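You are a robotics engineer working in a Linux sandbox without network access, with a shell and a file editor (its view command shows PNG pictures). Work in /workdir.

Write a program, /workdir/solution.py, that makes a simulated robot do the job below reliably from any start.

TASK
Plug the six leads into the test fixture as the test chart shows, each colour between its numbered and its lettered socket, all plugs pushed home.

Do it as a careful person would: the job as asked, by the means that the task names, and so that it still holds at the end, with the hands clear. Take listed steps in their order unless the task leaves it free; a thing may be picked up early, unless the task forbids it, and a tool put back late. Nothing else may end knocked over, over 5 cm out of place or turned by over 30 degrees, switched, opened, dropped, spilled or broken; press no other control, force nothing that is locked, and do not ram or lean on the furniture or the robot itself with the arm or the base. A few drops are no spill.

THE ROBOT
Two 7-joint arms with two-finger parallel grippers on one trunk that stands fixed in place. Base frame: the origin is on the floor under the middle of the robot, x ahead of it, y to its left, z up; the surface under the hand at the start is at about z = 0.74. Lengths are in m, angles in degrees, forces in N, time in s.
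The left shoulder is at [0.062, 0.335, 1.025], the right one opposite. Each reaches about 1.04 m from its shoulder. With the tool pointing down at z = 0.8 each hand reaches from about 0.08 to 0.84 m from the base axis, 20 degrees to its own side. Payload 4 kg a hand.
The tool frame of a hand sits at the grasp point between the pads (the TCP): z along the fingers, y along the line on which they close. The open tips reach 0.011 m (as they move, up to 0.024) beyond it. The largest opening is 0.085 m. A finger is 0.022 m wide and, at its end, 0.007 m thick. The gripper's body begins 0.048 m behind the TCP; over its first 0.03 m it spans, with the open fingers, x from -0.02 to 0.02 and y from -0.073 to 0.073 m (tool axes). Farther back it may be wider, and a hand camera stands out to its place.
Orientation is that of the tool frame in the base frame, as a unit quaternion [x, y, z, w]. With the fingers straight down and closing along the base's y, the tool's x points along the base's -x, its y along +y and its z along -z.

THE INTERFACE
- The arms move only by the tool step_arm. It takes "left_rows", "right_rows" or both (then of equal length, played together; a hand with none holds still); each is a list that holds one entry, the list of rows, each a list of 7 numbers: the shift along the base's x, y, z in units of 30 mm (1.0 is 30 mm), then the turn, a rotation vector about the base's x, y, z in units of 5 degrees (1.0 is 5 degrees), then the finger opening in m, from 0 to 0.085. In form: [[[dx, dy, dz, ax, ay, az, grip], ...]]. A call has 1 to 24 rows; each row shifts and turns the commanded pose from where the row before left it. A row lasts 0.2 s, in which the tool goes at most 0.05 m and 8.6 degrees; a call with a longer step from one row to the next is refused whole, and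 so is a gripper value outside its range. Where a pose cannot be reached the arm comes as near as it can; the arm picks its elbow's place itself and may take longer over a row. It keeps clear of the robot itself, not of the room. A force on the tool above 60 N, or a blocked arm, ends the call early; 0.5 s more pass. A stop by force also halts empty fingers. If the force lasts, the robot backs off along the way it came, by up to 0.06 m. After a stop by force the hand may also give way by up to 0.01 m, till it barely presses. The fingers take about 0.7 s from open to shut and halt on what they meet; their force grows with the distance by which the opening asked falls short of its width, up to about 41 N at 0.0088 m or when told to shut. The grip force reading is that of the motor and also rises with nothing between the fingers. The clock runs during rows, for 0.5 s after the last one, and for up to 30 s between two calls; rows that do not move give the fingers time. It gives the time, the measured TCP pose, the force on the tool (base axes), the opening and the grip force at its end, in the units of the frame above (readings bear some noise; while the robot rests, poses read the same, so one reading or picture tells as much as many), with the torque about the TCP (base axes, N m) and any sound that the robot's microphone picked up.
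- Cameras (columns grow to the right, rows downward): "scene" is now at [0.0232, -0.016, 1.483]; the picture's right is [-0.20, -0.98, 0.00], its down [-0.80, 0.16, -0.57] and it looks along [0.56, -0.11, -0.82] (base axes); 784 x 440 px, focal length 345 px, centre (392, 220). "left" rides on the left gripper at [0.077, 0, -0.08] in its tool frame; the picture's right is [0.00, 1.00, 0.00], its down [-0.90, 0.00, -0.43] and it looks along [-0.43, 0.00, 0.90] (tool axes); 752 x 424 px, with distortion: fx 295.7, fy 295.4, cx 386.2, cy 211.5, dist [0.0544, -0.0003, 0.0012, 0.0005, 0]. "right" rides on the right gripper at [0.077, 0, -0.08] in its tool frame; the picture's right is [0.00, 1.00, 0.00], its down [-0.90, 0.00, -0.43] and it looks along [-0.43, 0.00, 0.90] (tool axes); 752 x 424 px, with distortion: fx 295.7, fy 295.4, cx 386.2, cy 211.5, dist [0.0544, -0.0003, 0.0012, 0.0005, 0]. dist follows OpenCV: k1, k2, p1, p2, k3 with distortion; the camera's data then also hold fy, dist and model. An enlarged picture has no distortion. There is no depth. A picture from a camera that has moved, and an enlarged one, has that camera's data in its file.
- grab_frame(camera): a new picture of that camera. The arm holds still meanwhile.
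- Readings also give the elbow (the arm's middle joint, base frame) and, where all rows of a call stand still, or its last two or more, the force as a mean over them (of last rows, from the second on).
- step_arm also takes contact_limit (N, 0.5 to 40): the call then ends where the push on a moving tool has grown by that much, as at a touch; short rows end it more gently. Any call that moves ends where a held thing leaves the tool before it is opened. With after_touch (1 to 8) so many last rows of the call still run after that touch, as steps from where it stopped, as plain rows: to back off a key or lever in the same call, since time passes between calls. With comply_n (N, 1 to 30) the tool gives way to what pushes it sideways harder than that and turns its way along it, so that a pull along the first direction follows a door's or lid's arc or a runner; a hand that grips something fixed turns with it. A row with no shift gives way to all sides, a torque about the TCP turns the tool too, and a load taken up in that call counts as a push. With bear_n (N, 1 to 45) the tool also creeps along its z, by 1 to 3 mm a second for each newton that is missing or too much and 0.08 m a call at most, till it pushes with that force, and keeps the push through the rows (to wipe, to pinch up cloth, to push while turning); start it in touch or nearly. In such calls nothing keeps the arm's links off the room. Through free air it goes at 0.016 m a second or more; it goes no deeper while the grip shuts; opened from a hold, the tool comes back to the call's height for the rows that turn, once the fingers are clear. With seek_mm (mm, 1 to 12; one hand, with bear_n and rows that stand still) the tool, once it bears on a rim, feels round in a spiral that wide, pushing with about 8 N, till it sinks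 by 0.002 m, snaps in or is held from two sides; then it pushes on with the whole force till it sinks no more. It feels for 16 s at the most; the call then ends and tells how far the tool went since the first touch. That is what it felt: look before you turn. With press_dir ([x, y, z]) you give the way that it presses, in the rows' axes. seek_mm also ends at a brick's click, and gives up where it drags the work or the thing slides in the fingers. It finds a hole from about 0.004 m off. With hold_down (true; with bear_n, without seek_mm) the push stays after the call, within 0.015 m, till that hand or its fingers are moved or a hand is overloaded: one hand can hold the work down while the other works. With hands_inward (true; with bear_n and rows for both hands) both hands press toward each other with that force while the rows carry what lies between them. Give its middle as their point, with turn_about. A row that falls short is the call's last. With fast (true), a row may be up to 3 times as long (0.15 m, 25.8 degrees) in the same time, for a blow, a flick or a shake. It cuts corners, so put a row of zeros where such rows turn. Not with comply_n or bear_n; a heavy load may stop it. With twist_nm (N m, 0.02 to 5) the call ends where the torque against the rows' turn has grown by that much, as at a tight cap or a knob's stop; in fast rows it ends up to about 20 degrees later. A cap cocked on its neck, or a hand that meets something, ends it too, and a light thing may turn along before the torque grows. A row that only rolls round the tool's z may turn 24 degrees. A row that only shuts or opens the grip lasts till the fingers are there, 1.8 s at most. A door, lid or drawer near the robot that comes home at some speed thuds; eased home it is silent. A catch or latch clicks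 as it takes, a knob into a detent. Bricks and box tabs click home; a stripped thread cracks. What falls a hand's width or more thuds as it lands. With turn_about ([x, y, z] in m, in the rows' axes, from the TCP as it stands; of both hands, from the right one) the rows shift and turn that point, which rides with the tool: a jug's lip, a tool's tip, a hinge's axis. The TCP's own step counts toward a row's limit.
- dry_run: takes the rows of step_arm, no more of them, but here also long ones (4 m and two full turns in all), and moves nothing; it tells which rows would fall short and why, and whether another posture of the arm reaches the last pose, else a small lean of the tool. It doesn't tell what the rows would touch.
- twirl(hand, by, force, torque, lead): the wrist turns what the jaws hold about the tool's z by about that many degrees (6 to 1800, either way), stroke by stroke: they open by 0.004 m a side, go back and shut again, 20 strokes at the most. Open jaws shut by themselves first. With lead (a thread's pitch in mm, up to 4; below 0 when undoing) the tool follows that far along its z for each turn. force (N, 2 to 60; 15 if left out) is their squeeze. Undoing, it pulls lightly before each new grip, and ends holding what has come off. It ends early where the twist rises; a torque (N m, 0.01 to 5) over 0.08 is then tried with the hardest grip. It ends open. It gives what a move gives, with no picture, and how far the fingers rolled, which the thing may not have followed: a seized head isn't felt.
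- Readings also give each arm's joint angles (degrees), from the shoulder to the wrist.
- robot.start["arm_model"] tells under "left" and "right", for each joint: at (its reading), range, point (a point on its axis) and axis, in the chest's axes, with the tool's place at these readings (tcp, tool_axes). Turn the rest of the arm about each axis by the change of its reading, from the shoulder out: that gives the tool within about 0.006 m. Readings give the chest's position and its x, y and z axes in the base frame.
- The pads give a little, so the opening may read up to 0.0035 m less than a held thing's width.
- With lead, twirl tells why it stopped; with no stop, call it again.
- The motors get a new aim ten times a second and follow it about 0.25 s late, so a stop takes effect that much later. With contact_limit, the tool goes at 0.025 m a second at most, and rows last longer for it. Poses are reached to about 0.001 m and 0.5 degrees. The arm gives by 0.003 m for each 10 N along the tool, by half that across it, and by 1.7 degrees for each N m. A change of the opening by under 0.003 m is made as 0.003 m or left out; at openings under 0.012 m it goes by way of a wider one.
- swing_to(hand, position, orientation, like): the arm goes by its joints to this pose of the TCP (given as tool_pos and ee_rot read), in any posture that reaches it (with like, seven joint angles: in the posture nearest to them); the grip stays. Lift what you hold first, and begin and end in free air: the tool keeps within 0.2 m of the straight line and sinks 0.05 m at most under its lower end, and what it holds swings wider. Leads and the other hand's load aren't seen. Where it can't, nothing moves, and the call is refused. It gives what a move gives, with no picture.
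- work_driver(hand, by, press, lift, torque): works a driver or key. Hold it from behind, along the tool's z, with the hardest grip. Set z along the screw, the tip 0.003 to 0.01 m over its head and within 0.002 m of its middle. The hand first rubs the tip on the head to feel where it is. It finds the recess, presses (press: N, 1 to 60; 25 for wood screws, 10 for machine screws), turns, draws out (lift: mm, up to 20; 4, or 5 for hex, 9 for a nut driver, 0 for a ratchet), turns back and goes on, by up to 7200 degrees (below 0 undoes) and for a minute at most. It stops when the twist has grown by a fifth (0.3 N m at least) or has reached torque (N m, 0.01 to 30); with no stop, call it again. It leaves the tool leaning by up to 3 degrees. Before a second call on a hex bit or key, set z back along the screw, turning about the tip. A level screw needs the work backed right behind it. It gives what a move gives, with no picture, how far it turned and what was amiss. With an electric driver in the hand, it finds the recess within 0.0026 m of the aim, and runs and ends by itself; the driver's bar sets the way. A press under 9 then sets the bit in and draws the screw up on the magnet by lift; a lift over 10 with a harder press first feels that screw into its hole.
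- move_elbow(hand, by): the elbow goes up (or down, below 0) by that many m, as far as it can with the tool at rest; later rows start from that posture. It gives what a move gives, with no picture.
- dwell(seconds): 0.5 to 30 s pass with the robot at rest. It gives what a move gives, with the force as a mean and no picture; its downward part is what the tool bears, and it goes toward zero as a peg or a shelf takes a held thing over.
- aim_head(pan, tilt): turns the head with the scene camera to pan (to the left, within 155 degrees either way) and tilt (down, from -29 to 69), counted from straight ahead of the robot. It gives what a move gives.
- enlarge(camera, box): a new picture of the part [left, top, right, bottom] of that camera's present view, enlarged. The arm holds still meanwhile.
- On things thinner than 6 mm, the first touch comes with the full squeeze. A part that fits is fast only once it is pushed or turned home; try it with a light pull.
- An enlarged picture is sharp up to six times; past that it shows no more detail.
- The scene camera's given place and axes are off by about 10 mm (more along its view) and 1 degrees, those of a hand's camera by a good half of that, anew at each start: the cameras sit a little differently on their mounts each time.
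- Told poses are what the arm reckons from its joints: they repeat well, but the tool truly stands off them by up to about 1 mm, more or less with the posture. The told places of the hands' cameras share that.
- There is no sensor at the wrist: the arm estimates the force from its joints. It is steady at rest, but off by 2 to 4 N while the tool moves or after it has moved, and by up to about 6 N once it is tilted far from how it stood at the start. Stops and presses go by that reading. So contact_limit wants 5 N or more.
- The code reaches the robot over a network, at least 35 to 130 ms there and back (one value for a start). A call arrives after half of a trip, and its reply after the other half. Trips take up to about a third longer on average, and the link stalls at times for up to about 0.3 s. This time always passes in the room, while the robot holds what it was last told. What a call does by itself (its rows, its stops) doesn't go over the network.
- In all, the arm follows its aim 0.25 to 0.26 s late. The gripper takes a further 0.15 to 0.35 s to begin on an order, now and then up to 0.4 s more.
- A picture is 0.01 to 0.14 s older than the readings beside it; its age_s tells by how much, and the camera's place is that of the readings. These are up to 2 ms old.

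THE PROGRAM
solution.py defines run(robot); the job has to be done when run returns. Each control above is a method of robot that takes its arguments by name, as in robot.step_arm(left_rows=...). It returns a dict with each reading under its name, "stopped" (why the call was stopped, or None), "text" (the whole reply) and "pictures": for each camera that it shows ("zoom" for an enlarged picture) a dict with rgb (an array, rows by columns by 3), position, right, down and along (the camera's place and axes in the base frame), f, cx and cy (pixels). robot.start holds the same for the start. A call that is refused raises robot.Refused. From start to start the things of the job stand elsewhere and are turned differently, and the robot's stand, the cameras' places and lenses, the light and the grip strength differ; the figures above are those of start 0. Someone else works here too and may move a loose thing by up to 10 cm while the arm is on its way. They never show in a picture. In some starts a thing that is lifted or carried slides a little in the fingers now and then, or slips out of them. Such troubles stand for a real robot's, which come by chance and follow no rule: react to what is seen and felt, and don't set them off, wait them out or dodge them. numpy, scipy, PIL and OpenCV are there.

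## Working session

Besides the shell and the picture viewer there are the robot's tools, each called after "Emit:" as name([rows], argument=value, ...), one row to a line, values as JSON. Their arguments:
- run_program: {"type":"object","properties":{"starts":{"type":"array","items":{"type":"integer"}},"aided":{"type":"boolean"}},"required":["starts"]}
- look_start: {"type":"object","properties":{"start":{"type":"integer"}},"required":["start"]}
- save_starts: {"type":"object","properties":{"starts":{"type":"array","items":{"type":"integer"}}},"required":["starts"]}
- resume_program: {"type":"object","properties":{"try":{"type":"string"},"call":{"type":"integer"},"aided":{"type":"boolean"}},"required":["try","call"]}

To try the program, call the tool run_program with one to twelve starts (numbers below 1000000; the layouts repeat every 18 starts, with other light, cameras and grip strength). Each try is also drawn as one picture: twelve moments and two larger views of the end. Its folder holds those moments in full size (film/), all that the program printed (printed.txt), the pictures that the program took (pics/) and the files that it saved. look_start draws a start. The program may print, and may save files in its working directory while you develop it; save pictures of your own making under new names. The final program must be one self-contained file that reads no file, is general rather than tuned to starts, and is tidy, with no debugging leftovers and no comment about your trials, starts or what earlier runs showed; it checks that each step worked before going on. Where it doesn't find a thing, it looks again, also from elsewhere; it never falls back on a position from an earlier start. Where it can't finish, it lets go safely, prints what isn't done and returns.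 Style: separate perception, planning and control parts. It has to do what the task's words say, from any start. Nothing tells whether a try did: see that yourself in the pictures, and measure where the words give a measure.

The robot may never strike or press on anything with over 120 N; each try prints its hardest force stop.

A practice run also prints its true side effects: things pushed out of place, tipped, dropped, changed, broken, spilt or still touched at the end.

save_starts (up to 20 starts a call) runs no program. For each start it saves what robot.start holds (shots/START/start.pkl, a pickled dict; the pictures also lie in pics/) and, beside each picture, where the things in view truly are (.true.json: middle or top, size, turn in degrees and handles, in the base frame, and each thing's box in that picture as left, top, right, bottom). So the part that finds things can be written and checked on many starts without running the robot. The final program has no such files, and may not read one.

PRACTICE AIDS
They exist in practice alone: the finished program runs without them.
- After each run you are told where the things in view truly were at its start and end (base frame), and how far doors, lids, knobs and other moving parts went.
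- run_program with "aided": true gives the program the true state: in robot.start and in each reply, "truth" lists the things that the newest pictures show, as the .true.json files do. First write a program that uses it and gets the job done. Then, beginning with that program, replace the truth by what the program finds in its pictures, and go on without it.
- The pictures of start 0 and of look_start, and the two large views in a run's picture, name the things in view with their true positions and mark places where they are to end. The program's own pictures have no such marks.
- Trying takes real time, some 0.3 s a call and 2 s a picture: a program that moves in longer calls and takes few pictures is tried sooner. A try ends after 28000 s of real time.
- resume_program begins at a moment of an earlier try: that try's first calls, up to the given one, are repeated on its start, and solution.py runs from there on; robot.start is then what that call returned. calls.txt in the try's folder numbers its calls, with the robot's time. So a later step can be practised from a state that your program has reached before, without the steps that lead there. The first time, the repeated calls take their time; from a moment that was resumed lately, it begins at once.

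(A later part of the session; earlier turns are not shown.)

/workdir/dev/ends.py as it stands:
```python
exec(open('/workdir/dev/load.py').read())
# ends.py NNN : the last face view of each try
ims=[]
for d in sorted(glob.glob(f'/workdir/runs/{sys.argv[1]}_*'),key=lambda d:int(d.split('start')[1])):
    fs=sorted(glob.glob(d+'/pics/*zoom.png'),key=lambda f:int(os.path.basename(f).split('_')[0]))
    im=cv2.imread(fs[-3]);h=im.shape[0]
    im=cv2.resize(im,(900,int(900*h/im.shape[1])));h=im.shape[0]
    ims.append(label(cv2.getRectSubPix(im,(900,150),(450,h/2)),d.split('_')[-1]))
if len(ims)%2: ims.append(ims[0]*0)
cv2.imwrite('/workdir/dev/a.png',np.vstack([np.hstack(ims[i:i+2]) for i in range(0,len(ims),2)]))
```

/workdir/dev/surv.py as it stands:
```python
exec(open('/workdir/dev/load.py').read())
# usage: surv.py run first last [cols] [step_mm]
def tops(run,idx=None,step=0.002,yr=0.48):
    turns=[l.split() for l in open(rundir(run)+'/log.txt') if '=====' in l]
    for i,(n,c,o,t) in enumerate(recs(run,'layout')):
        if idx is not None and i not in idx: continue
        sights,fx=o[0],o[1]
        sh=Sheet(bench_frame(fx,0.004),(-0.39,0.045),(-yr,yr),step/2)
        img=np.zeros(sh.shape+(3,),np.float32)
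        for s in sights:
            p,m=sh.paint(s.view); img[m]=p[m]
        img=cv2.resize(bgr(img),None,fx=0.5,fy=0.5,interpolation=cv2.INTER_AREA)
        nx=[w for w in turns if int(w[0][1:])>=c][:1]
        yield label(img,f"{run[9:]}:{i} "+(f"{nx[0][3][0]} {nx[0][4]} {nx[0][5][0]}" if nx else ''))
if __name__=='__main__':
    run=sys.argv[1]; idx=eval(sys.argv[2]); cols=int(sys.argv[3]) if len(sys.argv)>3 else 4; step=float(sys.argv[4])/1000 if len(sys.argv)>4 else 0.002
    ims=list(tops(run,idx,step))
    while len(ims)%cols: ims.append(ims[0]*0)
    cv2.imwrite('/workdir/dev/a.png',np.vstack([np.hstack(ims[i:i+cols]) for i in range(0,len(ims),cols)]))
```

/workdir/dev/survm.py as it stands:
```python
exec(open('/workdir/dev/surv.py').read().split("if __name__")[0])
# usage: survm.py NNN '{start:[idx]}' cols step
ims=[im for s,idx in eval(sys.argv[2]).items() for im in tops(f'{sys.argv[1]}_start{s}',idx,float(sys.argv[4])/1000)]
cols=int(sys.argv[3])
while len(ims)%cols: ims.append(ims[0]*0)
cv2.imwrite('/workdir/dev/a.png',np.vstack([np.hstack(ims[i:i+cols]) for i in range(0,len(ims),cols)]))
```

Emit:
run_program(starts=[134,170,188,163,171,154,156,159,158,165,167,169])

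```text
start 134: the program ran to its end; ended at 1168 s after 651 calls; force stops 0; side effects: none; picture: runs/034_start134/film.png
truly, at the start (base frame, m): red test lead middle [0.416, 0.25, 0.743]; red two-pin plug middle [0.571, 0.246, 0.746], turned -102.0 degrees; red barrel plug middle [0.557, 0.188, 0.746], turned -102.0 degrees; white test lead middle [0.388, 0.133, 0.743]; white two-pin plug middle [0.543, 0.13, 0.746], turned -102.0 degrees; white barrel plug middle [0.53, 0.072, 0.746], turned -102.0 degrees; orange test lead middle [0.392, -0.093, 0.745]; orange two-pin plug middle [0.525, -0.004, 0.746], turned -67.0 degrees; orange barrel plug middle [0.535, -0.055, 0.746], turned -69.0 degrees; yellow test lead middle [0.377, -0.109, 0.743]; yellow two-pin plug middle [0.535, -0.13, 0.746], turned -105.0 degrees; yellow barrel plug middle [0.507, -0.184, 0.746], turned -102.0 degrees; black test lead middle [0.431, -0.28, 0.743]; black two-pin plug middle [0.578, -0.229, 0.746], turned -82.0 degrees; black barrel plug middle [0.586, -0.289, 0.746], turned -82.0 degrees; blue test lead middle [0.399, -0.45, 0.743]
truly, at the end (base frame, m): red test lead middle [0.492, -0.153, 0.77]; red two-pin plug middle [0.614, 0.02, 0.79], turned -90.0 degrees; red barrel plug middle [0.613, -0.33, 0.79], turned -89.0 degrees; white test lead middle [0.48, -0.058, 0.762]; white two-pin plug middle [0.614, 0.065, 0.79], turned -90.0 degrees; white barrel plug middle [0.613, -0.195, 0.79], turned -91.0 degrees; orange test lead middle [0.504, -0.134, 0.765]; orange two-pin plug middle [0.614, -0.07, 0.79], turned -90.0 degrees; orange barrel plug middle [0.613, -0.285, 0.79], turned -91.0 degrees; yellow test lead middle [0.512, -0.041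, 0.768]; yellow two-pin plug middle [0.614, 0.155, 0.79], turned -89.0 degrees; yellow barrel plug middle [0.613, -0.151, 0.79], turned -89.0 degrees; black test lead middle [0.493, -0.2, 0.764]; black two-pin plug middle [0.614, -0.025, 0.79], turned -89.0 degrees; black barrel plug middle [0.612, -0.375, 0.79], turned -91.0 degrees; blue test lead middle [0.492, -0.067, 0.767]
All twelve plugs are home.

start 170: the program ran to its end; ended at 1198 s after 663 calls; force stops 0; side effects: none; picture: runs/034_start170/film.png
truly, at the start (base frame, m): red test lead middle [0.416, 0.25, 0.743]; red two-pin plug middle [0.571, 0.246, 0.746], turned -102.0 degrees; red barrel plug middle [0.557, 0.188, 0.746], turned -102.0 degrees; white test lead middle [0.388, 0.133, 0.743]; white two-pin plug middle [0.543, 0.13, 0.746], turned -102.0 degrees; white barrel plug middle [0.53, 0.072, 0.746], turned -102.0 degrees; orange test lead middle [0.392, -0.093, 0.745]; orange two-pin plug middle [0.525, -0.004, 0.746], turned -67.0 degrees; orange barrel plug middle [0.535, -0.055, 0.746], turned -69.0 degrees; yellow test lead middle [0.377, -0.109, 0.743]; yellow two-pin plug middle [0.535, -0.13, 0.746], turned -105.0 degrees; yellow barrel plug middle [0.507, -0.184, 0.746], turned -102.0 degrees; black test lead middle [0.431, -0.28, 0.743]; black two-pin plug middle [0.578, -0.229, 0.746], turned -82.0 degrees; black barrel plug middle [0.586, -0.289, 0.746], turned -82.0 degrees; blue test lead middle [0.399, -0.45, 0.743]
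truly, at the end (base frame, m): red test lead middle [0.496, -0.139, 0.762]; red two-pin plug middle [0.614, 0.02, 0.79], turned -90.0 degrees; red barrel plug middle [0.613, -0.33, 0.789], turned -91.0 degrees; white test lead middle [0.479, -0.064, 0.759]; white two-pin plug middle [0.614, 0.065, 0.79], turned -90.0 degrees; white barrel plug middle [0.613, -0.195, 0.79], turned -91.0 degrees; orange test lead middle [0.515, -0.11, 0.775]; orange two-pin plug middle [0.614, -0.07, 0.79], turned -90.0 degrees; orange barrel plug middle [0.613, -0.284, 0.79], turned -93.0 degrees; yellow test lead middle [0.513, -0.038, 0.768]; yellow two-pin plug middle [0.614, 0.154, 0.79], turned -89.0 degrees; yellow barrel plug middle [0.613, -0.15, 0.79], turned -90.0 degrees; black test lead middle [0.522, -0.163, 0.767]; black two-pin plug middle [0.614, -0.025, 0.79], turned -90.0 degrees; black barrel plug middle [0.612, -0.375, 0.79], turned -91.0 degrees; blue test lead middle [0.493, -0.067, 0.764]
yellow two-pin plug: there is no way to take it
All twelve plugs are home.

start 188: the program ran to its end; ended at 1205 s after 670 calls; force stops 0; side effects: none; picture: runs/034_start188/film.png
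truly, at the start (base frame, m): red test lead middle [0.416, 0.25, 0.743]; red two-pin plug middle [0.571, 0.246, 0.746], turned -102.0 degrees; red barrel plug middle [0.557, 0.188, 0.746], turned -102.0 degrees; white test lead middle [0.388, 0.133, 0.743]; white two-pin plug middle [0.543, 0.13, 0.746], turned -102.0 degrees; white barrel plug middle [0.53, 0.072, 0.746], turned -102.0 degrees; orange test lead middle [0.392, -0.093, 0.745]; orange two-pin plug middle [0.525, -0.004, 0.746], turned -67.0 degrees; orange barrel plug middle [0.535, -0.055, 0.746], turned -69.0 degrees; yellow test lead middle [0.377, -0.109, 0.743]; yellow two-pin plug middle [0.535, -0.13, 0.746], turned -105.0 degrees; yellow barrel plug middle [0.507, -0.184, 0.746], turned -102.0 degrees; black test lead middle [0.431, -0.28, 0.743]; black two-pin plug middle [0.578, -0.229, 0.746], turned -82.0 degrees; black barrel plug middle [0.586, -0.289, 0.746], turned -82.0 degrees; blue test lead middle [0.399, -0.45, 0.743]
truly, at the end (base frame, m): red test lead middle [0.492, -0.15, 0.769]; red two-pin plug middle [0.614, 0.02, 0.79], turned -90.0 degrees; red barrel plug middle [0.612, -0.33, 0.789], turned -91.0 degrees; white test lead middle [0.487, -0.042, 0.763]; white two-pin plug middle [0.614, 0.065, 0.79], turned -90.0 degrees; white barrel plug middle [0.613, -0.195, 0.79], turned -90.0 degrees; orange test lead middle [0.511, -0.11, 0.769]; orange two-pin plug middle [0.614, -0.07, 0.79], turned -90.0 degrees; orange barrel plug middle [0.613, -0.284, 0.79], turned -93.0 degrees; yellow test lead middle [0.512, -0.015, 0.771]; yellow two-pin plug middle [0.613, 0.155, 0.79], turned -90.0 degrees; yellow barrel plug middle [0.612, -0.15, 0.79], turned -92.0 degrees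; black test lead middle [0.494, -0.207, 0.764]; black two-pin plug middle [0.614, -0.025, 0.79], turned -90.0 degrees; black barrel plug middle [0.613, -0.375, 0.79], turned -91.0 degrees; blue test lead middle [0.492, -0.067, 0.773]
blue two-pin plug: it did not find the socket
All twelve plugs are home.

start 163: the program ran to its end; ended at 1045 s after 618 calls; force stops 0; side effects: none; picture: runs/034_start163/film.png
truly, at the start (base frame, m): red test lead middle [0.412, 0.348, 0.743]; red two-pin plug middle [0.565, 0.318, 0.746], turned -112.0 degrees; red barrel plug middle [0.541, 0.263, 0.746], turned -112.0 degrees; white test lead middle [0.396, 0.157, 0.743]; white two-pin plug middle [0.546, 0.196, 0.746], turned -86.0 degrees; white barrel plug middle [0.549, 0.136, 0.746], turned -86.0 degrees; orange test lead middle [0.426, 0.013, 0.743]; orange two-pin plug middle [0.576, 0.053, 0.746], turned -86.0 degrees; orange barrel plug middle [0.58, -0.007, 0.746], turned -86.0 degrees; yellow test lead middle [0.432, -0.102, 0.743]; yellow two-pin plug middle [0.576, -0.046, 0.746], turned -80.0 degrees; yellow barrel plug middle [0.587, -0.105, 0.746], turned -82.0 degrees; black test lead middle [0.417, -0.164, 0.743]; black two-pin plug middle [0.571, -0.174, 0.746], turned -100.0 degrees; black barrel plug middle [0.558, -0.233, 0.746], turned -109.0 degrees; blue test lead middle [0.454, -0.249, 0.744]
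truly, at the end (base frame, m): red test lead middle [0.542, -0.053, 0.766]; red two-pin plug middle [0.664, 0.12, 0.79], turned -90.0 degrees; red barrel plug middle [0.663, -0.23, 0.79], turned -90.0 degrees; white test lead middle [0.53, 0.053, 0.76]; white two-pin plug middle [0.664, 0.165, 0.79], turned -90.0 degrees; white barrel plug middle [0.662, -0.095, 0.79], turned -90.0 degrees; orange test lead middle [0.524, -0.076, 0.758]; orange two-pin plug middle [0.664, 0.03, 0.79], turned -90.0 degrees; orange barrel plug middle [0.663, -0.185, 0.79], turned -90.0 degrees; yellow test lead middle [0.537, 0.088, 0.761]; yellow two-pin plug middle [0.664, 0.255, 0.79], turned -89.0 degrees; yellow barrel plug middle [0.663, -0.05, 0.79], turned -90.0 degrees; black test lead middle [0.545, -0.099, 0.759]; black two-pin plug middle [0.664, 0.075, 0.79], turned -90.0 degrees; black barrel plug middle [0.663, -0.275, 0.789], turned -91.0 degrees; blue test lead middle [0.542, 0.033, 0.766]
orange barrel plug: the fingers came down on something
All twelve plugs are home.

start 171: the program ran to its end; ended at 1628 s after 891 calls; force stops 0; side effects: none; picture: runs/034_start171/film.png
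truly, at the start (base frame, m): red test lead middle [0.424, 0.472, 0.743]; red two-pin plug middle [0.576, 0.439, 0.746], turned -113.0 degrees; red barrel plug middle [0.551, 0.384, 0.746], turned -113.0 degrees; white test lead middle [0.418, 0.209, 0.743]; white two-pin plug middle [0.551, 0.289, 0.746], turned -70.0 degrees; white barrel plug middle [0.571, 0.233, 0.746], turned -70.0 degrees; orange test lead middle [0.4, 0.101, 0.743]; orange two-pin plug middle [0.532, 0.183, 0.746], turned -69.0 degrees; orange barrel plug middle [0.552, 0.126, 0.746], turned -69.0 degrees; yellow test lead middle [0.412, -0.05, 0.744]; yellow two-pin plug middle [0.53, 0.046, 0.746], turned -68.0 degrees; yellow barrel plug middle [0.564, -0.004, 0.746], turned -61.0 degrees; black test lead middle [0.368, -0.034, 0.745]; black two-pin plug middle [0.522, -0.081, 0.747], turned -109.0 degrees; black barrel plug middle [0.485, -0.124, 0.747], turned -124.0 degrees; blue test lead middle [0.393, -0.171, 0.743]
truly, at the end (base frame, m): red test lead middle [0.494, 0.054, 0.767]; red two-pin plug middle [0.614, 0.22, 0.79], turned -90.0 degrees; red barrel plug middle [0.612, -0.13, 0.79], turned -90.0 degrees; white test lead middle [0.482, 0.146, 0.758]; white two-pin plug middle [0.614, 0.265, 0.79], turned -90.0 degrees; white barrel plug middle [0.613, 0.005, 0.79], turned -91.0 degrees; orange test lead middle [0.498, 0.058, 0.764]; orange two-pin plug middle [0.614, 0.13, 0.79], turned -90.0 degrees; orange barrel plug middle [0.613, -0.084, 0.789], turned -92.0 degrees; yellow test lead middle [0.528, 0.158, 0.769]; yellow two-pin plug middle [0.614, 0.355, 0.79], turned -90.0 degrees; yellow barrel plug middle [0.613, 0.05, 0.79], turned -89.0 degrees; black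 test lead middle [0.528, 0.032, 0.771]; black two-pin plug middle [0.614, 0.175, 0.79], turned -90.0 degrees; black barrel plug middle [0.612, -0.174, 0.79], turned -93.0 degrees; blue test lead middle [0.519, 0.101, 0.779]
yellow two-pin plug: it has moved
yellow two-pin plug: it has moved
blue two-pin plug: the fingers shut to 3.2 mm
All twelve plugs are home.

start 154: the program ran to its end; ended at 1153 s after 674 calls; force stops 0; side effects: none; picture: runs/034_start154/film.png
truly, at the start (base frame, m): red test lead middle [0.429, 0.326, 0.743]; red two-pin plug middle [0.583, 0.303, 0.746], turned -110.0 degrees; red barrel plug middle [0.562, 0.247, 0.746], turned -110.0 degrees; white test lead middle [0.407, 0.073, 0.743]; white two-pin plug middle [0.557, 0.141, 0.746], turned -76.0 degrees; white barrel plug middle [0.549, 0.087, 0.746], turned -69.0 degrees; orange test lead middle [0.389, 0.033, 0.743]; orange two-pin plug middle [0.543, 0.043, 0.747], turned -94.0 degrees; orange barrel plug middle [0.536, -0.016, 0.746], turned -99.0 degrees; yellow test lead middle [0.432, -0.192, 0.743]; yellow two-pin plug middle [0.538, -0.077, 0.746], turned -53.0 degrees; yellow barrel plug middle [0.57, -0.127, 0.746], turned -56.0 degrees; black test lead middle [0.399, -0.262, 0.744]; black two-pin plug middle [0.552, -0.207, 0.746], turned -76.0 degrees; black barrel plug middle [0.546, -0.264, 0.746], turned -77.0 degrees; blue test lead middle [0.397, -0.381, 0.743]
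truly, at the end (base frame, m): red test lead middle [0.493, -0.104, 0.766]; red two-pin plug middle [0.614, 0.07, 0.79], turned -90.0 degrees; red barrel plug middle [0.613, -0.28, 0.79], turned -91.0 degrees; white test lead middle [0.483, -0.017, 0.76]; white two-pin plug middle [0.614, 0.115, 0.79], turned -90.0 degrees; white barrel plug middle [0.613, -0.145, 0.79], turned -91.0 degrees; orange test lead middle [0.493, -0.112, 0.76]; orange two-pin plug middle [0.614, -0.02, 0.79], turned -90.0 degrees; orange barrel plug middle [0.613, -0.235, 0.79], turned -91.0 degrees; yellow test lead middle [0.49, 0.034, 0.758]; yellow two-pin plug middle [0.614, 0.205, 0.79], turned -90.0 degrees; yellow barrel plug middle [0.613, -0.1, 0.79], turned -90.0 degrees; black test lead middle [0.494, -0.15, 0.763]; black two-pin plug middle [0.614, 0.025, 0.79], turned -89.0 degrees; black barrel plug middle [0.613, -0.325, 0.79], turned -90.0 degrees; blue test lead middle [0.492, -0.017, 0.766]
All twelve plugs are home.

start 156: the program ran to its end; ended at 2015 s after 1093 calls; force stops 0; side effects: none; picture: runs/034_start156/film.png
truly, at the start (base frame, m): red test lead middle [0.479, 0.257, 0.744]; red two-pin plug middle [0.594, 0.363, 0.746], turned -61.0 degrees; red barrel plug middle [0.622, 0.312, 0.746], turned -61.0 degrees; white test lead middle [0.459, 0.238, 0.744]; white two-pin plug middle [0.611, 0.234, 0.747], turned -107.0 degrees; white barrel plug middle [0.604, 0.175, 0.746], turned -103.0 degrees; orange test lead middle [0.442, -0.017, 0.743]; orange two-pin plug middle [0.578, 0.058, 0.746], turned -72.0 degrees; orange barrel plug middle [0.596, 0.001, 0.746], turned -72.0 degrees; yellow test lead middle [0.454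, -0.116, 0.743]; yellow two-pin plug middle [0.594, -0.05, 0.746], turned -74.0 degrees; yellow barrel plug middle [0.608, -0.108, 0.746], turned -77.0 degrees; black test lead middle [0.42, -0.162, 0.744]; black two-pin plug middle [0.576, -0.149, 0.747], turned -92.0 degrees; black barrel plug middle [0.567, -0.204, 0.746], turned -100.0 degrees; blue test lead middle [0.409, -0.242, 0.743]
truly, at the end (base frame, m): red test lead middle [0.546, -0.054, 0.766]; red two-pin plug middle [0.664, 0.12, 0.79], turned -90.0 degrees; red barrel plug middle [0.662, -0.23, 0.79], turned -91.0 degrees; white test lead middle [0.53, 0.046, 0.76]; white two-pin plug middle [0.663, 0.165, 0.79], turned -90.0 degrees; white barrel plug middle [0.663, -0.095, 0.79], turned -91.0 degrees; orange test lead middle [0.528, -0.061, 0.757]; orange two-pin plug middle [0.664, 0.03, 0.79], turned -90.0 degrees; orange barrel plug middle [0.663, -0.185, 0.789], turned -91.0 degrees; yellow test lead middle [0.535, 0.089, 0.764]; yellow two-pin plug middle [0.664, 0.254, 0.79], turned -87.0 degrees; yellow barrel plug middle [0.662, -0.05, 0.79], turned -91.0 degrees; black test lead middle [0.56, -0.073, 0.763]; black two-pin plug middle [0.663, 0.075, 0.79], turned -90.0 degrees; black barrel plug middle [0.663, -0.274, 0.79], turned -93.0 degrees; blue test lead middle [0.57, 0.002, 0.77]
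black two-pin plug: something holds the left hand back
black two-pin plug: the fingers shut to 0.0 mm
black two-pin plug: the fingers shut to 0.0 mm
black two-pin plug: the fingers shut to 2.9 mm
black two-pin plug: the fingers shut to 0.0 mm
black two-pin plug: the fingers shut to 2.5 mm
All twelve plugs are home.

start 159: the program ran to its end; ended at 1154 s after 633 calls; force stops 0; side effects: none; picture: runs/034_start159/film.png
truly, at the start (base frame, m): red test lead middle [0.395, 0.33, 0.743]; red two-pin plug middle [0.54, 0.273, 0.746], turned -122.0 degrees; red barrel plug middle [0.507, 0.223, 0.746], turned -122.0 degrees; white test lead middle [0.424, 0.153, 0.743]; white two-pin plug middle [0.58, 0.157, 0.746], turned -100.0 degrees; white barrel plug middle [0.569, 0.098, 0.746], turned -100.0 degrees; orange test lead middle [0.419, 0.028, 0.743]; orange two-pin plug middle [0.571, 0.056, 0.746], turned -91.0 degrees; orange barrel plug middle [0.57, -0.004, 0.746], turned -91.0 degrees; yellow test lead middle [0.424, -0.156, 0.744]; yellow two-pin plug middle [0.566, -0.092, 0.746], turned -75.0 degrees; yellow barrel plug middle [0.578, -0.149, 0.746], turned -76.0 degrees; black test lead middle [0.386, -0.181, 0.744]; black two-pin plug middle [0.545, -0.209, 0.747], turned -107.0 degrees; black barrel plug middle [0.512, -0.26, 0.746], turned -106.0 degrees; blue test lead middle [0.427, -0.304, 0.743]
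truly, at the end (base frame, m): red test lead middle [0.493, -0.103, 0.767]; red two-pin plug middle [0.614, 0.07, 0.79], turned -90.0 degrees; red barrel plug middle [0.613, -0.28, 0.79], turned -90.0 degrees; white test lead middle [0.478, -0.018, 0.76]; white two-pin plug middle [0.614, 0.115, 0.79], turned -90.0 degrees; white barrel plug middle [0.613, -0.145, 0.79], turned -90.0 degrees; orange test lead middle [0.501, -0.079, 0.762]; orange two-pin plug middle [0.614, -0.02, 0.79], turned -90.0 degrees; orange barrel plug middle [0.612, -0.235, 0.79], turned -91.0 degrees; yellow test lead middle [0.493, 0.024, 0.763]; yellow two-pin plug middle [0.614, 0.205, 0.79], turned -90.0 degrees; yellow barrel plug middle [0.613, -0.1, 0.79], turned -90.0 degrees; black test lead middle [0.493, -0.149, 0.763]; black two-pin plug middle [0.614, 0.025, 0.79], turned -90.0 degrees; black barrel plug middle [0.613, -0.325, 0.79], turned -91.0 degrees; blue test lead middle [0.493, -0.017, 0.767]
All twelve plugs are home.

start 158: the program ran to its end; ended at 1143 s after 694 calls; force stops 0; side effects: none; picture: runs/034_start158/film.png
truly, at the start (base frame, m): red test lead middle [0.363, 0.294, 0.742]; red two-pin plug middle [0.517, 0.317, 0.746], turned -93.0 degrees; red barrel plug middle [0.513, 0.257, 0.746], turned -93.0 degrees; white test lead middle [0.474, 0.207, 0.743]; white two-pin plug middle [0.629, 0.211, 0.746], turned -100.0 degrees; white barrel plug middle [0.618, 0.152, 0.746], turned -100.0 degrees; orange test lead middle [0.476, 0.068, 0.743]; orange two-pin plug middle [0.631, 0.06, 0.746], turned -104.0 degrees; orange barrel plug middle [0.616, 0.002, 0.746], turned -104.0 degrees; yellow test lead middle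 [0.441, -0.132, 0.743]; yellow two-pin plug middle [0.581, -0.064, 0.746], turned -76.0 degrees; yellow barrel plug middle [0.596, -0.123, 0.746], turned -76.0 degrees; black test lead middle [0.429, -0.236, 0.743]; black two-pin plug middle [0.569, -0.17, 0.746], turned -73.0 degrees; black barrel plug middle [0.582, -0.226, 0.746], turned -84.0 degrees; blue test lead middle [0.457, -0.293, 0.743]
truly, at the end (base frame, m): red test lead middle [0.545, -0.059, 0.764]; red two-pin plug middle [0.664, 0.12, 0.79], turned -90.0 degrees; red barrel plug middle [0.662, -0.23, 0.79], turned -90.0 degrees; white test lead middle [0.532, 0.047, 0.76]; white two-pin plug middle [0.664, 0.165, 0.79], turned -90.0 degrees; white barrel plug middle [0.663, -0.095, 0.79], turned -90.0 degrees; orange test lead middle [0.539, -0.04, 0.758]; orange two-pin plug middle [0.664, 0.03, 0.79], turned -90.0 degrees; orange barrel plug middle [0.663, -0.185, 0.79], turned -91.0 degrees; yellow test lead middle [0.547, 0.067, 0.764]; yellow two-pin plug middle [0.663, 0.255, 0.79], turned -89.0 degrees; yellow barrel plug middle [0.663, -0.051, 0.789], turned -88.0 degrees; black test lead middle [0.575, -0.07, 0.776]; black two-pin plug middle [0.664, 0.075, 0.79], turned -89.0 degrees; black barrel plug middle [0.663, -0.275, 0.79], turned -92.0 degrees; blue test lead middle [0.574, 0.025, 0.79]
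All twelve plugs are home.

start 165: the program ran to its end; ended at 1097 s after 600 calls; force stops 0; side effects: none; picture: runs/034_start165/film.png
truly, at the start (base frame, m): red test lead middle [0.274, 0.308, 0.744]; red two-pin plug middle [0.407, 0.403, 0.746], turned -63.0 degrees; red barrel plug middle [0.412, 0.347, 0.746], turned -59.0 degrees; white test lead middle [0.341, 0.263, 0.743]; white two-pin plug middle [0.49, 0.301, 0.746], turned -87.0 degrees; white barrel plug middle [0.496, 0.241, 0.746], turned -91.0 degrees; orange test lead middle [0.317, 0.215, 0.744]; orange two-pin plug middle [0.466, 0.176, 0.746], turned -113.0 degrees; orange barrel plug middle [0.445, 0.126, 0.746], turned -119.0 degrees; yellow test lead middle [0.344, 0.009, 0.743]; yellow two-pin plug middle [0.486, 0.073, 0.746], turned -77.0 degrees; yellow barrel plug middle [0.499, 0.014, 0.746], turned -77.0 degrees; black test lead middle [0.328, -0.134, 0.744]; black two-pin plug middle [0.47, -0.073, 0.746], turned -82.0 degrees; black barrel plug middle [0.484, -0.131, 0.746], turned -82.0 degrees; blue test lead middle [0.331, -0.186, 0.744]
truly, at the end (base frame, m): red test lead middle [0.454, 0.065, 0.779]; red two-pin plug middle [0.564, 0.22, 0.79], turned -90.0 degrees; red barrel plug middle [0.562, -0.13, 0.79], turned -98.0 degrees; white test lead middle [0.464, 0.117, 0.773]; white two-pin plug middle [0.564, 0.265, 0.79], turned -90.0 degrees; white barrel plug middle [0.562, 0.005, 0.79], turned -91.0 degrees; orange test lead middle [0.426, 0.015, 0.758]; orange two-pin plug middle [0.564, 0.13, 0.79], turned -90.0 degrees; orange barrel plug middle [0.563, -0.085, 0.79], turned -91.0 degrees; yellow test lead middle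 [0.453, 0.17, 0.765]; yellow two-pin plug middle [0.564, 0.355, 0.79], turned -90.0 degrees; yellow barrel plug middle [0.563, 0.05, 0.79], turned -90.0 degrees; black test lead middle [0.445, -0.005, 0.761]; black two-pin plug middle [0.564, 0.175, 0.79], turned -90.0 degrees; black barrel plug middle [0.562, -0.175, 0.79], turned -91.0 degrees; blue test lead middle [0.449, 0.129, 0.767]
All twelve plugs are home.

start 167: the program ran to its end; ended at 1024 s after 575 calls; force stops 0; side effects: none; picture: runs/034_start167/film.png
truly, at the start (base frame, m): red test lead middle [0.475, 0.394, 0.743]; red two-pin plug middle [0.626, 0.36, 0.746], turned -114.0 degrees; red barrel plug middle [0.601, 0.305, 0.746], turned -114.0 degrees; white test lead middle [0.476, 0.205, 0.743]; white two-pin plug middle [0.63, 0.18, 0.746], turned -111.0 degrees; white barrel plug middle [0.608, 0.124, 0.746], turned -111.0 degrees; orange test lead middle [0.455, 0.048, 0.743]; orange two-pin plug middle [0.609, 0.067, 0.746], turned -94.0 degrees; orange barrel plug middle [0.604, 0.007, 0.746], turned -94.0 degrees; yellow test lead middle [0.427, -0.038, 0.743]; yellow two-pin plug middle [0.582, -0.045, 0.746], turned -104.0 degrees; yellow barrel plug middle [0.567, -0.103, 0.746], turned -104.0 degrees; black test lead middle [0.326, -0.088, 0.739]; black two-pin plug middle [0.491, -0.064, 0.747], turned -85.0 degrees; black barrel plug middle [0.458, -0.089, 0.746], turned -72.0 degrees; blue test lead middle [0.466, -0.201, 0.743]
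truly, at the end (base frame, m): red test lead middle [0.544, -0.054, 0.765]; red two-pin plug middle [0.664, 0.12, 0.79], turned -90.0 degrees; red barrel plug middle [0.663, -0.23, 0.79], turned -90.0 degrees; white test lead middle [0.533, 0.048, 0.757]; white two-pin plug middle [0.664, 0.165, 0.79], turned -90.0 degrees; white barrel plug middle [0.663, -0.095, 0.79], turned -90.0 degrees; orange test lead middle [0.539, -0.04, 0.758]; orange two-pin plug middle [0.664, 0.03, 0.79], turned -90.0 degrees; orange barrel plug middle [0.662, -0.185, 0.789], turned -92.0 degrees; yellow test lead middle [0.557, 0.061, 0.76]; yellow two-pin plug middle [0.664, 0.255, 0.79], turned -89.0 degrees; yellow barrel plug middle [0.663, -0.051, 0.79], turned -88.0 degrees; black test lead middle [0.554, -0.071, 0.764]; black two-pin plug middle [0.664, 0.075, 0.79], turned -90.0 degrees; black barrel plug middle [0.663, -0.274, 0.79], turned -92.0 degrees; blue test lead middle [0.554, 0.016, 0.766]
All twelve plugs are home.

start 169: the program ran to its end; ended at 1033 s after 604 calls; force stops 0; side effects: none; picture: runs/034_start169/film.png
truly, at the start (base frame, m): red test lead middle [0.456, 0.296, 0.743]; red two-pin plug middle [0.611, 0.29, 0.746], turned -104.0 degrees; red barrel plug middle [0.596, 0.231, 0.746], turned -104.0 degrees; white test lead middle [0.493, 0.118, 0.743]; white two-pin plug middle [0.633, 0.188, 0.746], turned -76.0 degrees; white barrel plug middle [0.647, 0.131, 0.746], turned -76.0 degrees; orange test lead middle [0.519, 0.093, 0.745]; orange two-pin plug middle [0.684, 0.075, 0.746], turned -103.0 degrees; orange barrel plug middle [0.643, 0.023, 0.746], turned -100.0 degrees; yellow test lead middle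 [0.525, -0.092, 0.743]; yellow two-pin plug middle [0.667, -0.046, 0.746], turned -74.0 degrees; yellow barrel plug middle [0.683, -0.103, 0.746], turned -74.0 degrees; black test lead middle [0.427, -0.102, 0.742]; black two-pin plug middle [0.58, -0.073, 0.746], turned -90.0 degrees; black barrel plug middle [0.579, -0.133, 0.746], turned -90.0 degrees; blue test lead middle [0.528, -0.246, 0.743]
truly, at the end (base frame, m): red test lead middle [0.593, -0.053, 0.764]; red two-pin plug middle [0.714, 0.12, 0.79], turned -90.0 degrees; red barrel plug middle [0.713, -0.23, 0.79], turned -90.0 degrees; white test lead middle [0.578, 0.037, 0.758]; white two-pin plug middle [0.714, 0.165, 0.79], turned -90.0 degrees; white barrel plug middle [0.712, -0.095, 0.79], turned -91.0 degrees; orange test lead middle [0.604, -0.013, 0.761]; orange two-pin plug middle [0.714, 0.03, 0.79], turned -90.0 degrees; orange barrel plug middle [0.713, -0.185, 0.789], turned -91.0 degrees; yellow test lead middle [0.597, 0.072, 0.76]; yellow two-pin plug middle [0.713, 0.255, 0.79], turned -90.0 degrees; yellow barrel plug middle [0.713, -0.05, 0.79], turned -89.0 degrees; black test lead middle [0.6, -0.073, 0.761]; black two-pin plug middle [0.714, 0.075, 0.79], turned -90.0 degrees; black barrel plug middle [0.713, -0.274, 0.789], turned -92.0 degrees; blue test lead middle [0.603, 0.018, 0.768]
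All twelve plugs are home.
```

```bash
cd /workdir; python3 dev/turns.py 034; python3 dev/ends.py 034
```

```text
134: yB kB oT 3.oB:ek+ wB wT 6.yT:R 7.yT:p-13k+ kT 9.bT:AR bB 11.bT:k+ 12.rB:AR rT 14.rB:k+
154: yB oB kB oT wB wT 6.yT:s 7.yT:e+ 8.kT:e-P+ 9.rB:AR rT rB 12.bT:AR bB bT
156: yB oB oT wT 4.yT:e+ kB 6.kT:eUs 7.kT:s 8.kT:s~~!lhb 9.kT:eR~~ 10.kT:p-43eUs~ 11.kT:p37r-45e!t0m 12.kT:p45r-50e!t0m 13.wB:s wB 15.rB:AR rT 17.kT:p-28r40R~~ 18.kT:p-28s 19.kT:p-29e!t2m 20.kT:p-28s 21.kT:p-28e!t0m 22.bT:Ar89R bB 24.bT:p-13r66p-16r63eUs 25.bT:p-12r-88p-12r90eUs rB 27.kT:p-25e!t2m 28.bT:r-75r-77eH+ 29.kT:p-25s 30.kT:p-27ek+
158: kB wT oT yT yB kT oB 7.wB:e+ 8.rB:AR rT 10.rB:-P+ 11.bT:AR 12.bT:AR bB 14.bT:p-13+
159: yB oT wB wT 4.yT:e+ 5.kB:e+ kT 7.oB:eR oB 9.bT:AR bB bT 12.rB:AR rT rB
163: wT yB kB 3.oB:!dos oB oT yT kT wB 9.rB:AR rT rB 12.bT:AR bB bT
165: wT kB oT yT oB yB 6.kT:e+ wB 8.bT:As 9.bT:AR bB bT 12.rB:AR rT 14.rB:e+
167: oT wT kT kB yT yB oB 7.wB:e+ 8.bT:AR 9.bB:e+ 10.bT:p-32r-22+ 11.rB:AR rT rB
169: kB yB oB oT wB wT 6.yT:e+ 7.kT:e+ 8.bT:AR 9.bB:e+ 10.bT:p-10+ 11.rB:AR rT rB
170: yB kB oB oT kT wB wT 7.yT:!tti 8.yT:s 9.yT:s 10.yT:R 11.yT:p-9+ 12.bT:AR bB bT 15.rB:AR rT rB
171: yB 1.kB:ek+ oB oT wB wT 6.kT:eUs kT 8.yT:R 9.yT:r82r82!ihm 10.yT:r82r82eUs 11.yT:r88r88!ihm 12.yT:r90r87s 13.yT:r-88r-88Hk+ 14.bT:AR~~ bB 16.bT:p14r21e!t3m 17.bT:p19r-25s 18.bT:k+ 19.rB:AR rT rB
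188: yB 1.kB:k+ oB oT wB wT 6.yT:es 7.yT:es 8.yT:e+ kT 10.rB:AR rT rB 13.bT:AR bB 15.bT:k-R!fts bT
```

View /workdir/dev/a.png

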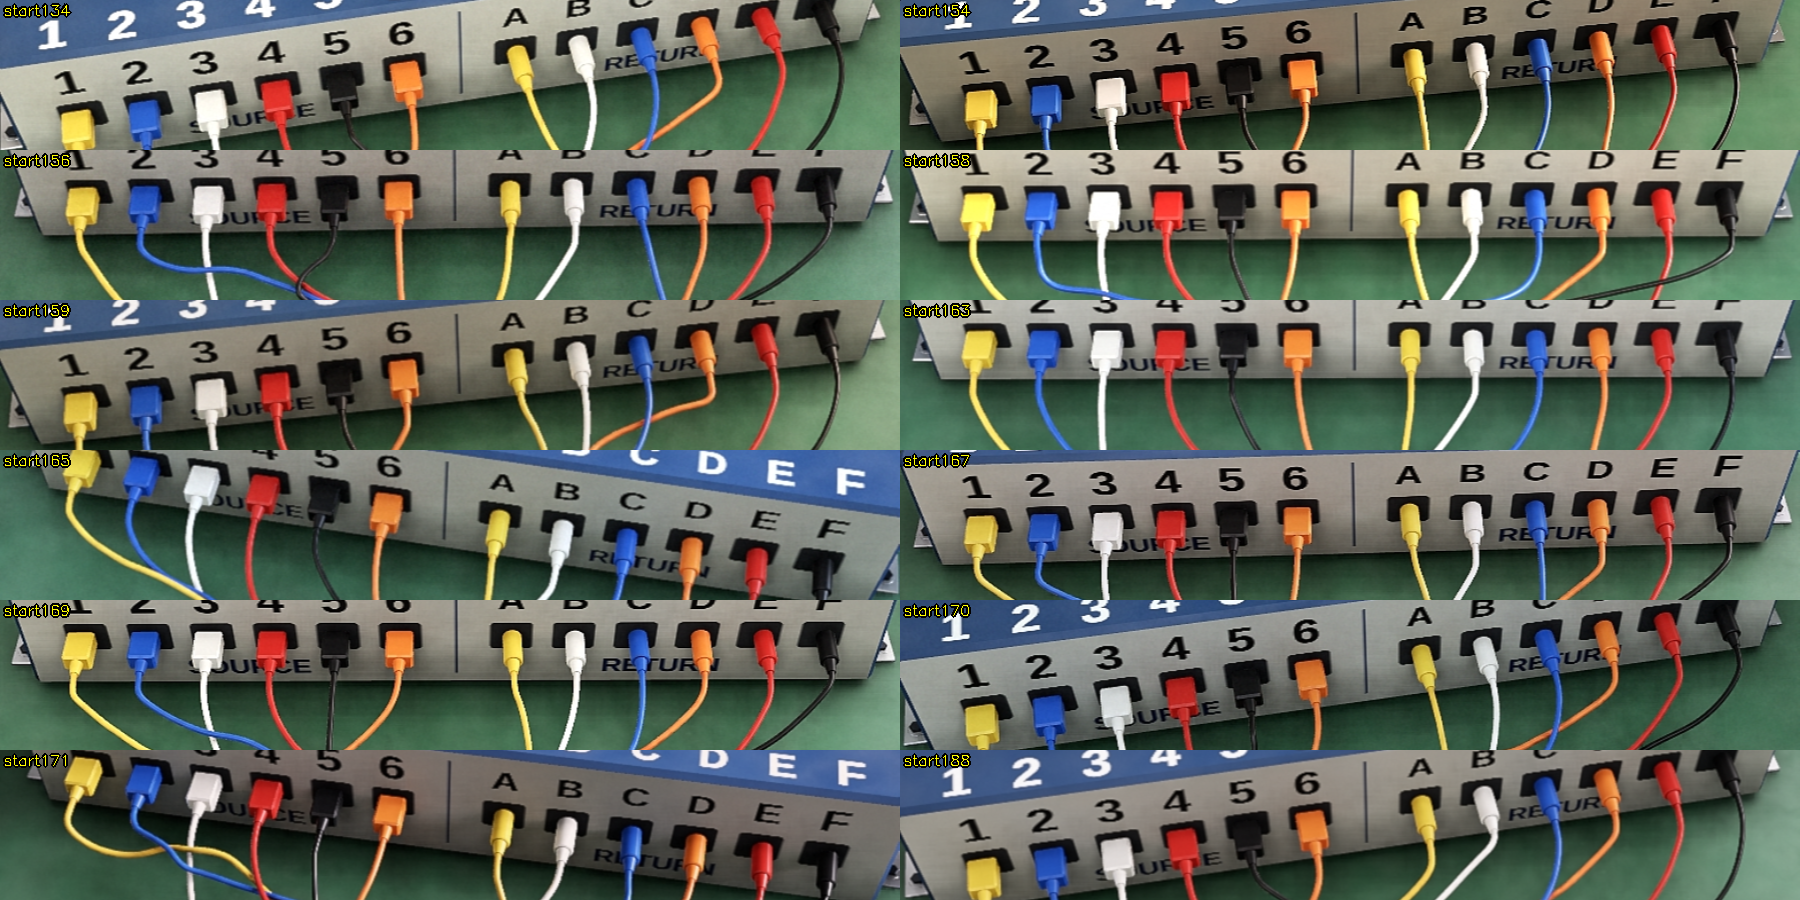

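```bash
cd /workdir/dev; cat t_gap.py | head -30; echo; cat t_gap2.py | head -30; python3 survm.py 034 '{156:[4,5,6,7,8,9,10,11,17,18,19,27],165:[11,13,14]}' 3 1.3 2>&1 | tail -3
```

```text
exec(open('/workdir/dev/tidy.py').read())
rows=[]
def faces(run,T):
    f0=pic(T.Z[T.calls[4]])
    for c,f in zooms(run).items():
        p=pic(f)
        if abs(p['f']-f0['f'])<1 and abs(p['cx']-f0['cx'])<1 and abs(p['cy']-f0['cy'])<1: yield c,View(p,*T.D['scene'][:2])
if __name__=='__main__' and len(sys.argv)>1:
  for run in [os.path.basename(d) for a in sys.argv[2:] for d in sorted(glob.glob(f'/workdir/runs/{a}*'))]:
    T=Tidy({'032_start117':'028_start117','026_start62':'025_start62'}.get(run,run));u=T.view(T.calls[4]);fx=T.fx['scene']
    F=list(faces(run,T))
    for c,v in F[::-1][::1 if run=='027_start70' else 3]:
        for s in SOCKET_Y:
            st=socket_state(v,u,fx,s)
            if st!=EMPTY: rows.append((run,c,s,st,round(1000*standing_out(v,u,fx,s),1)))
  pickle.dump(rows,open(f'/workdir/dev/gap{sys.argv[1]}.pkl','wb'))

import pickle,collections
R=sum((pickle.load(open(f'/workdir/dev/gap{i}.pkl','rb')) for i in (1,2)),[])
for s in '123456ABCDEF': print(s,*[f'{k}:{n}' for k,n in sorted(collections.Counter(float(r[4]) for r in R if r[2]==s).items())])
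print([(r[0][:4]+r[0][9:],*r[1:4],float(r[4])) for r in R if r[4]>=2.5 and r[3]=='home' and r[0][:3]!='028'][:60])
```

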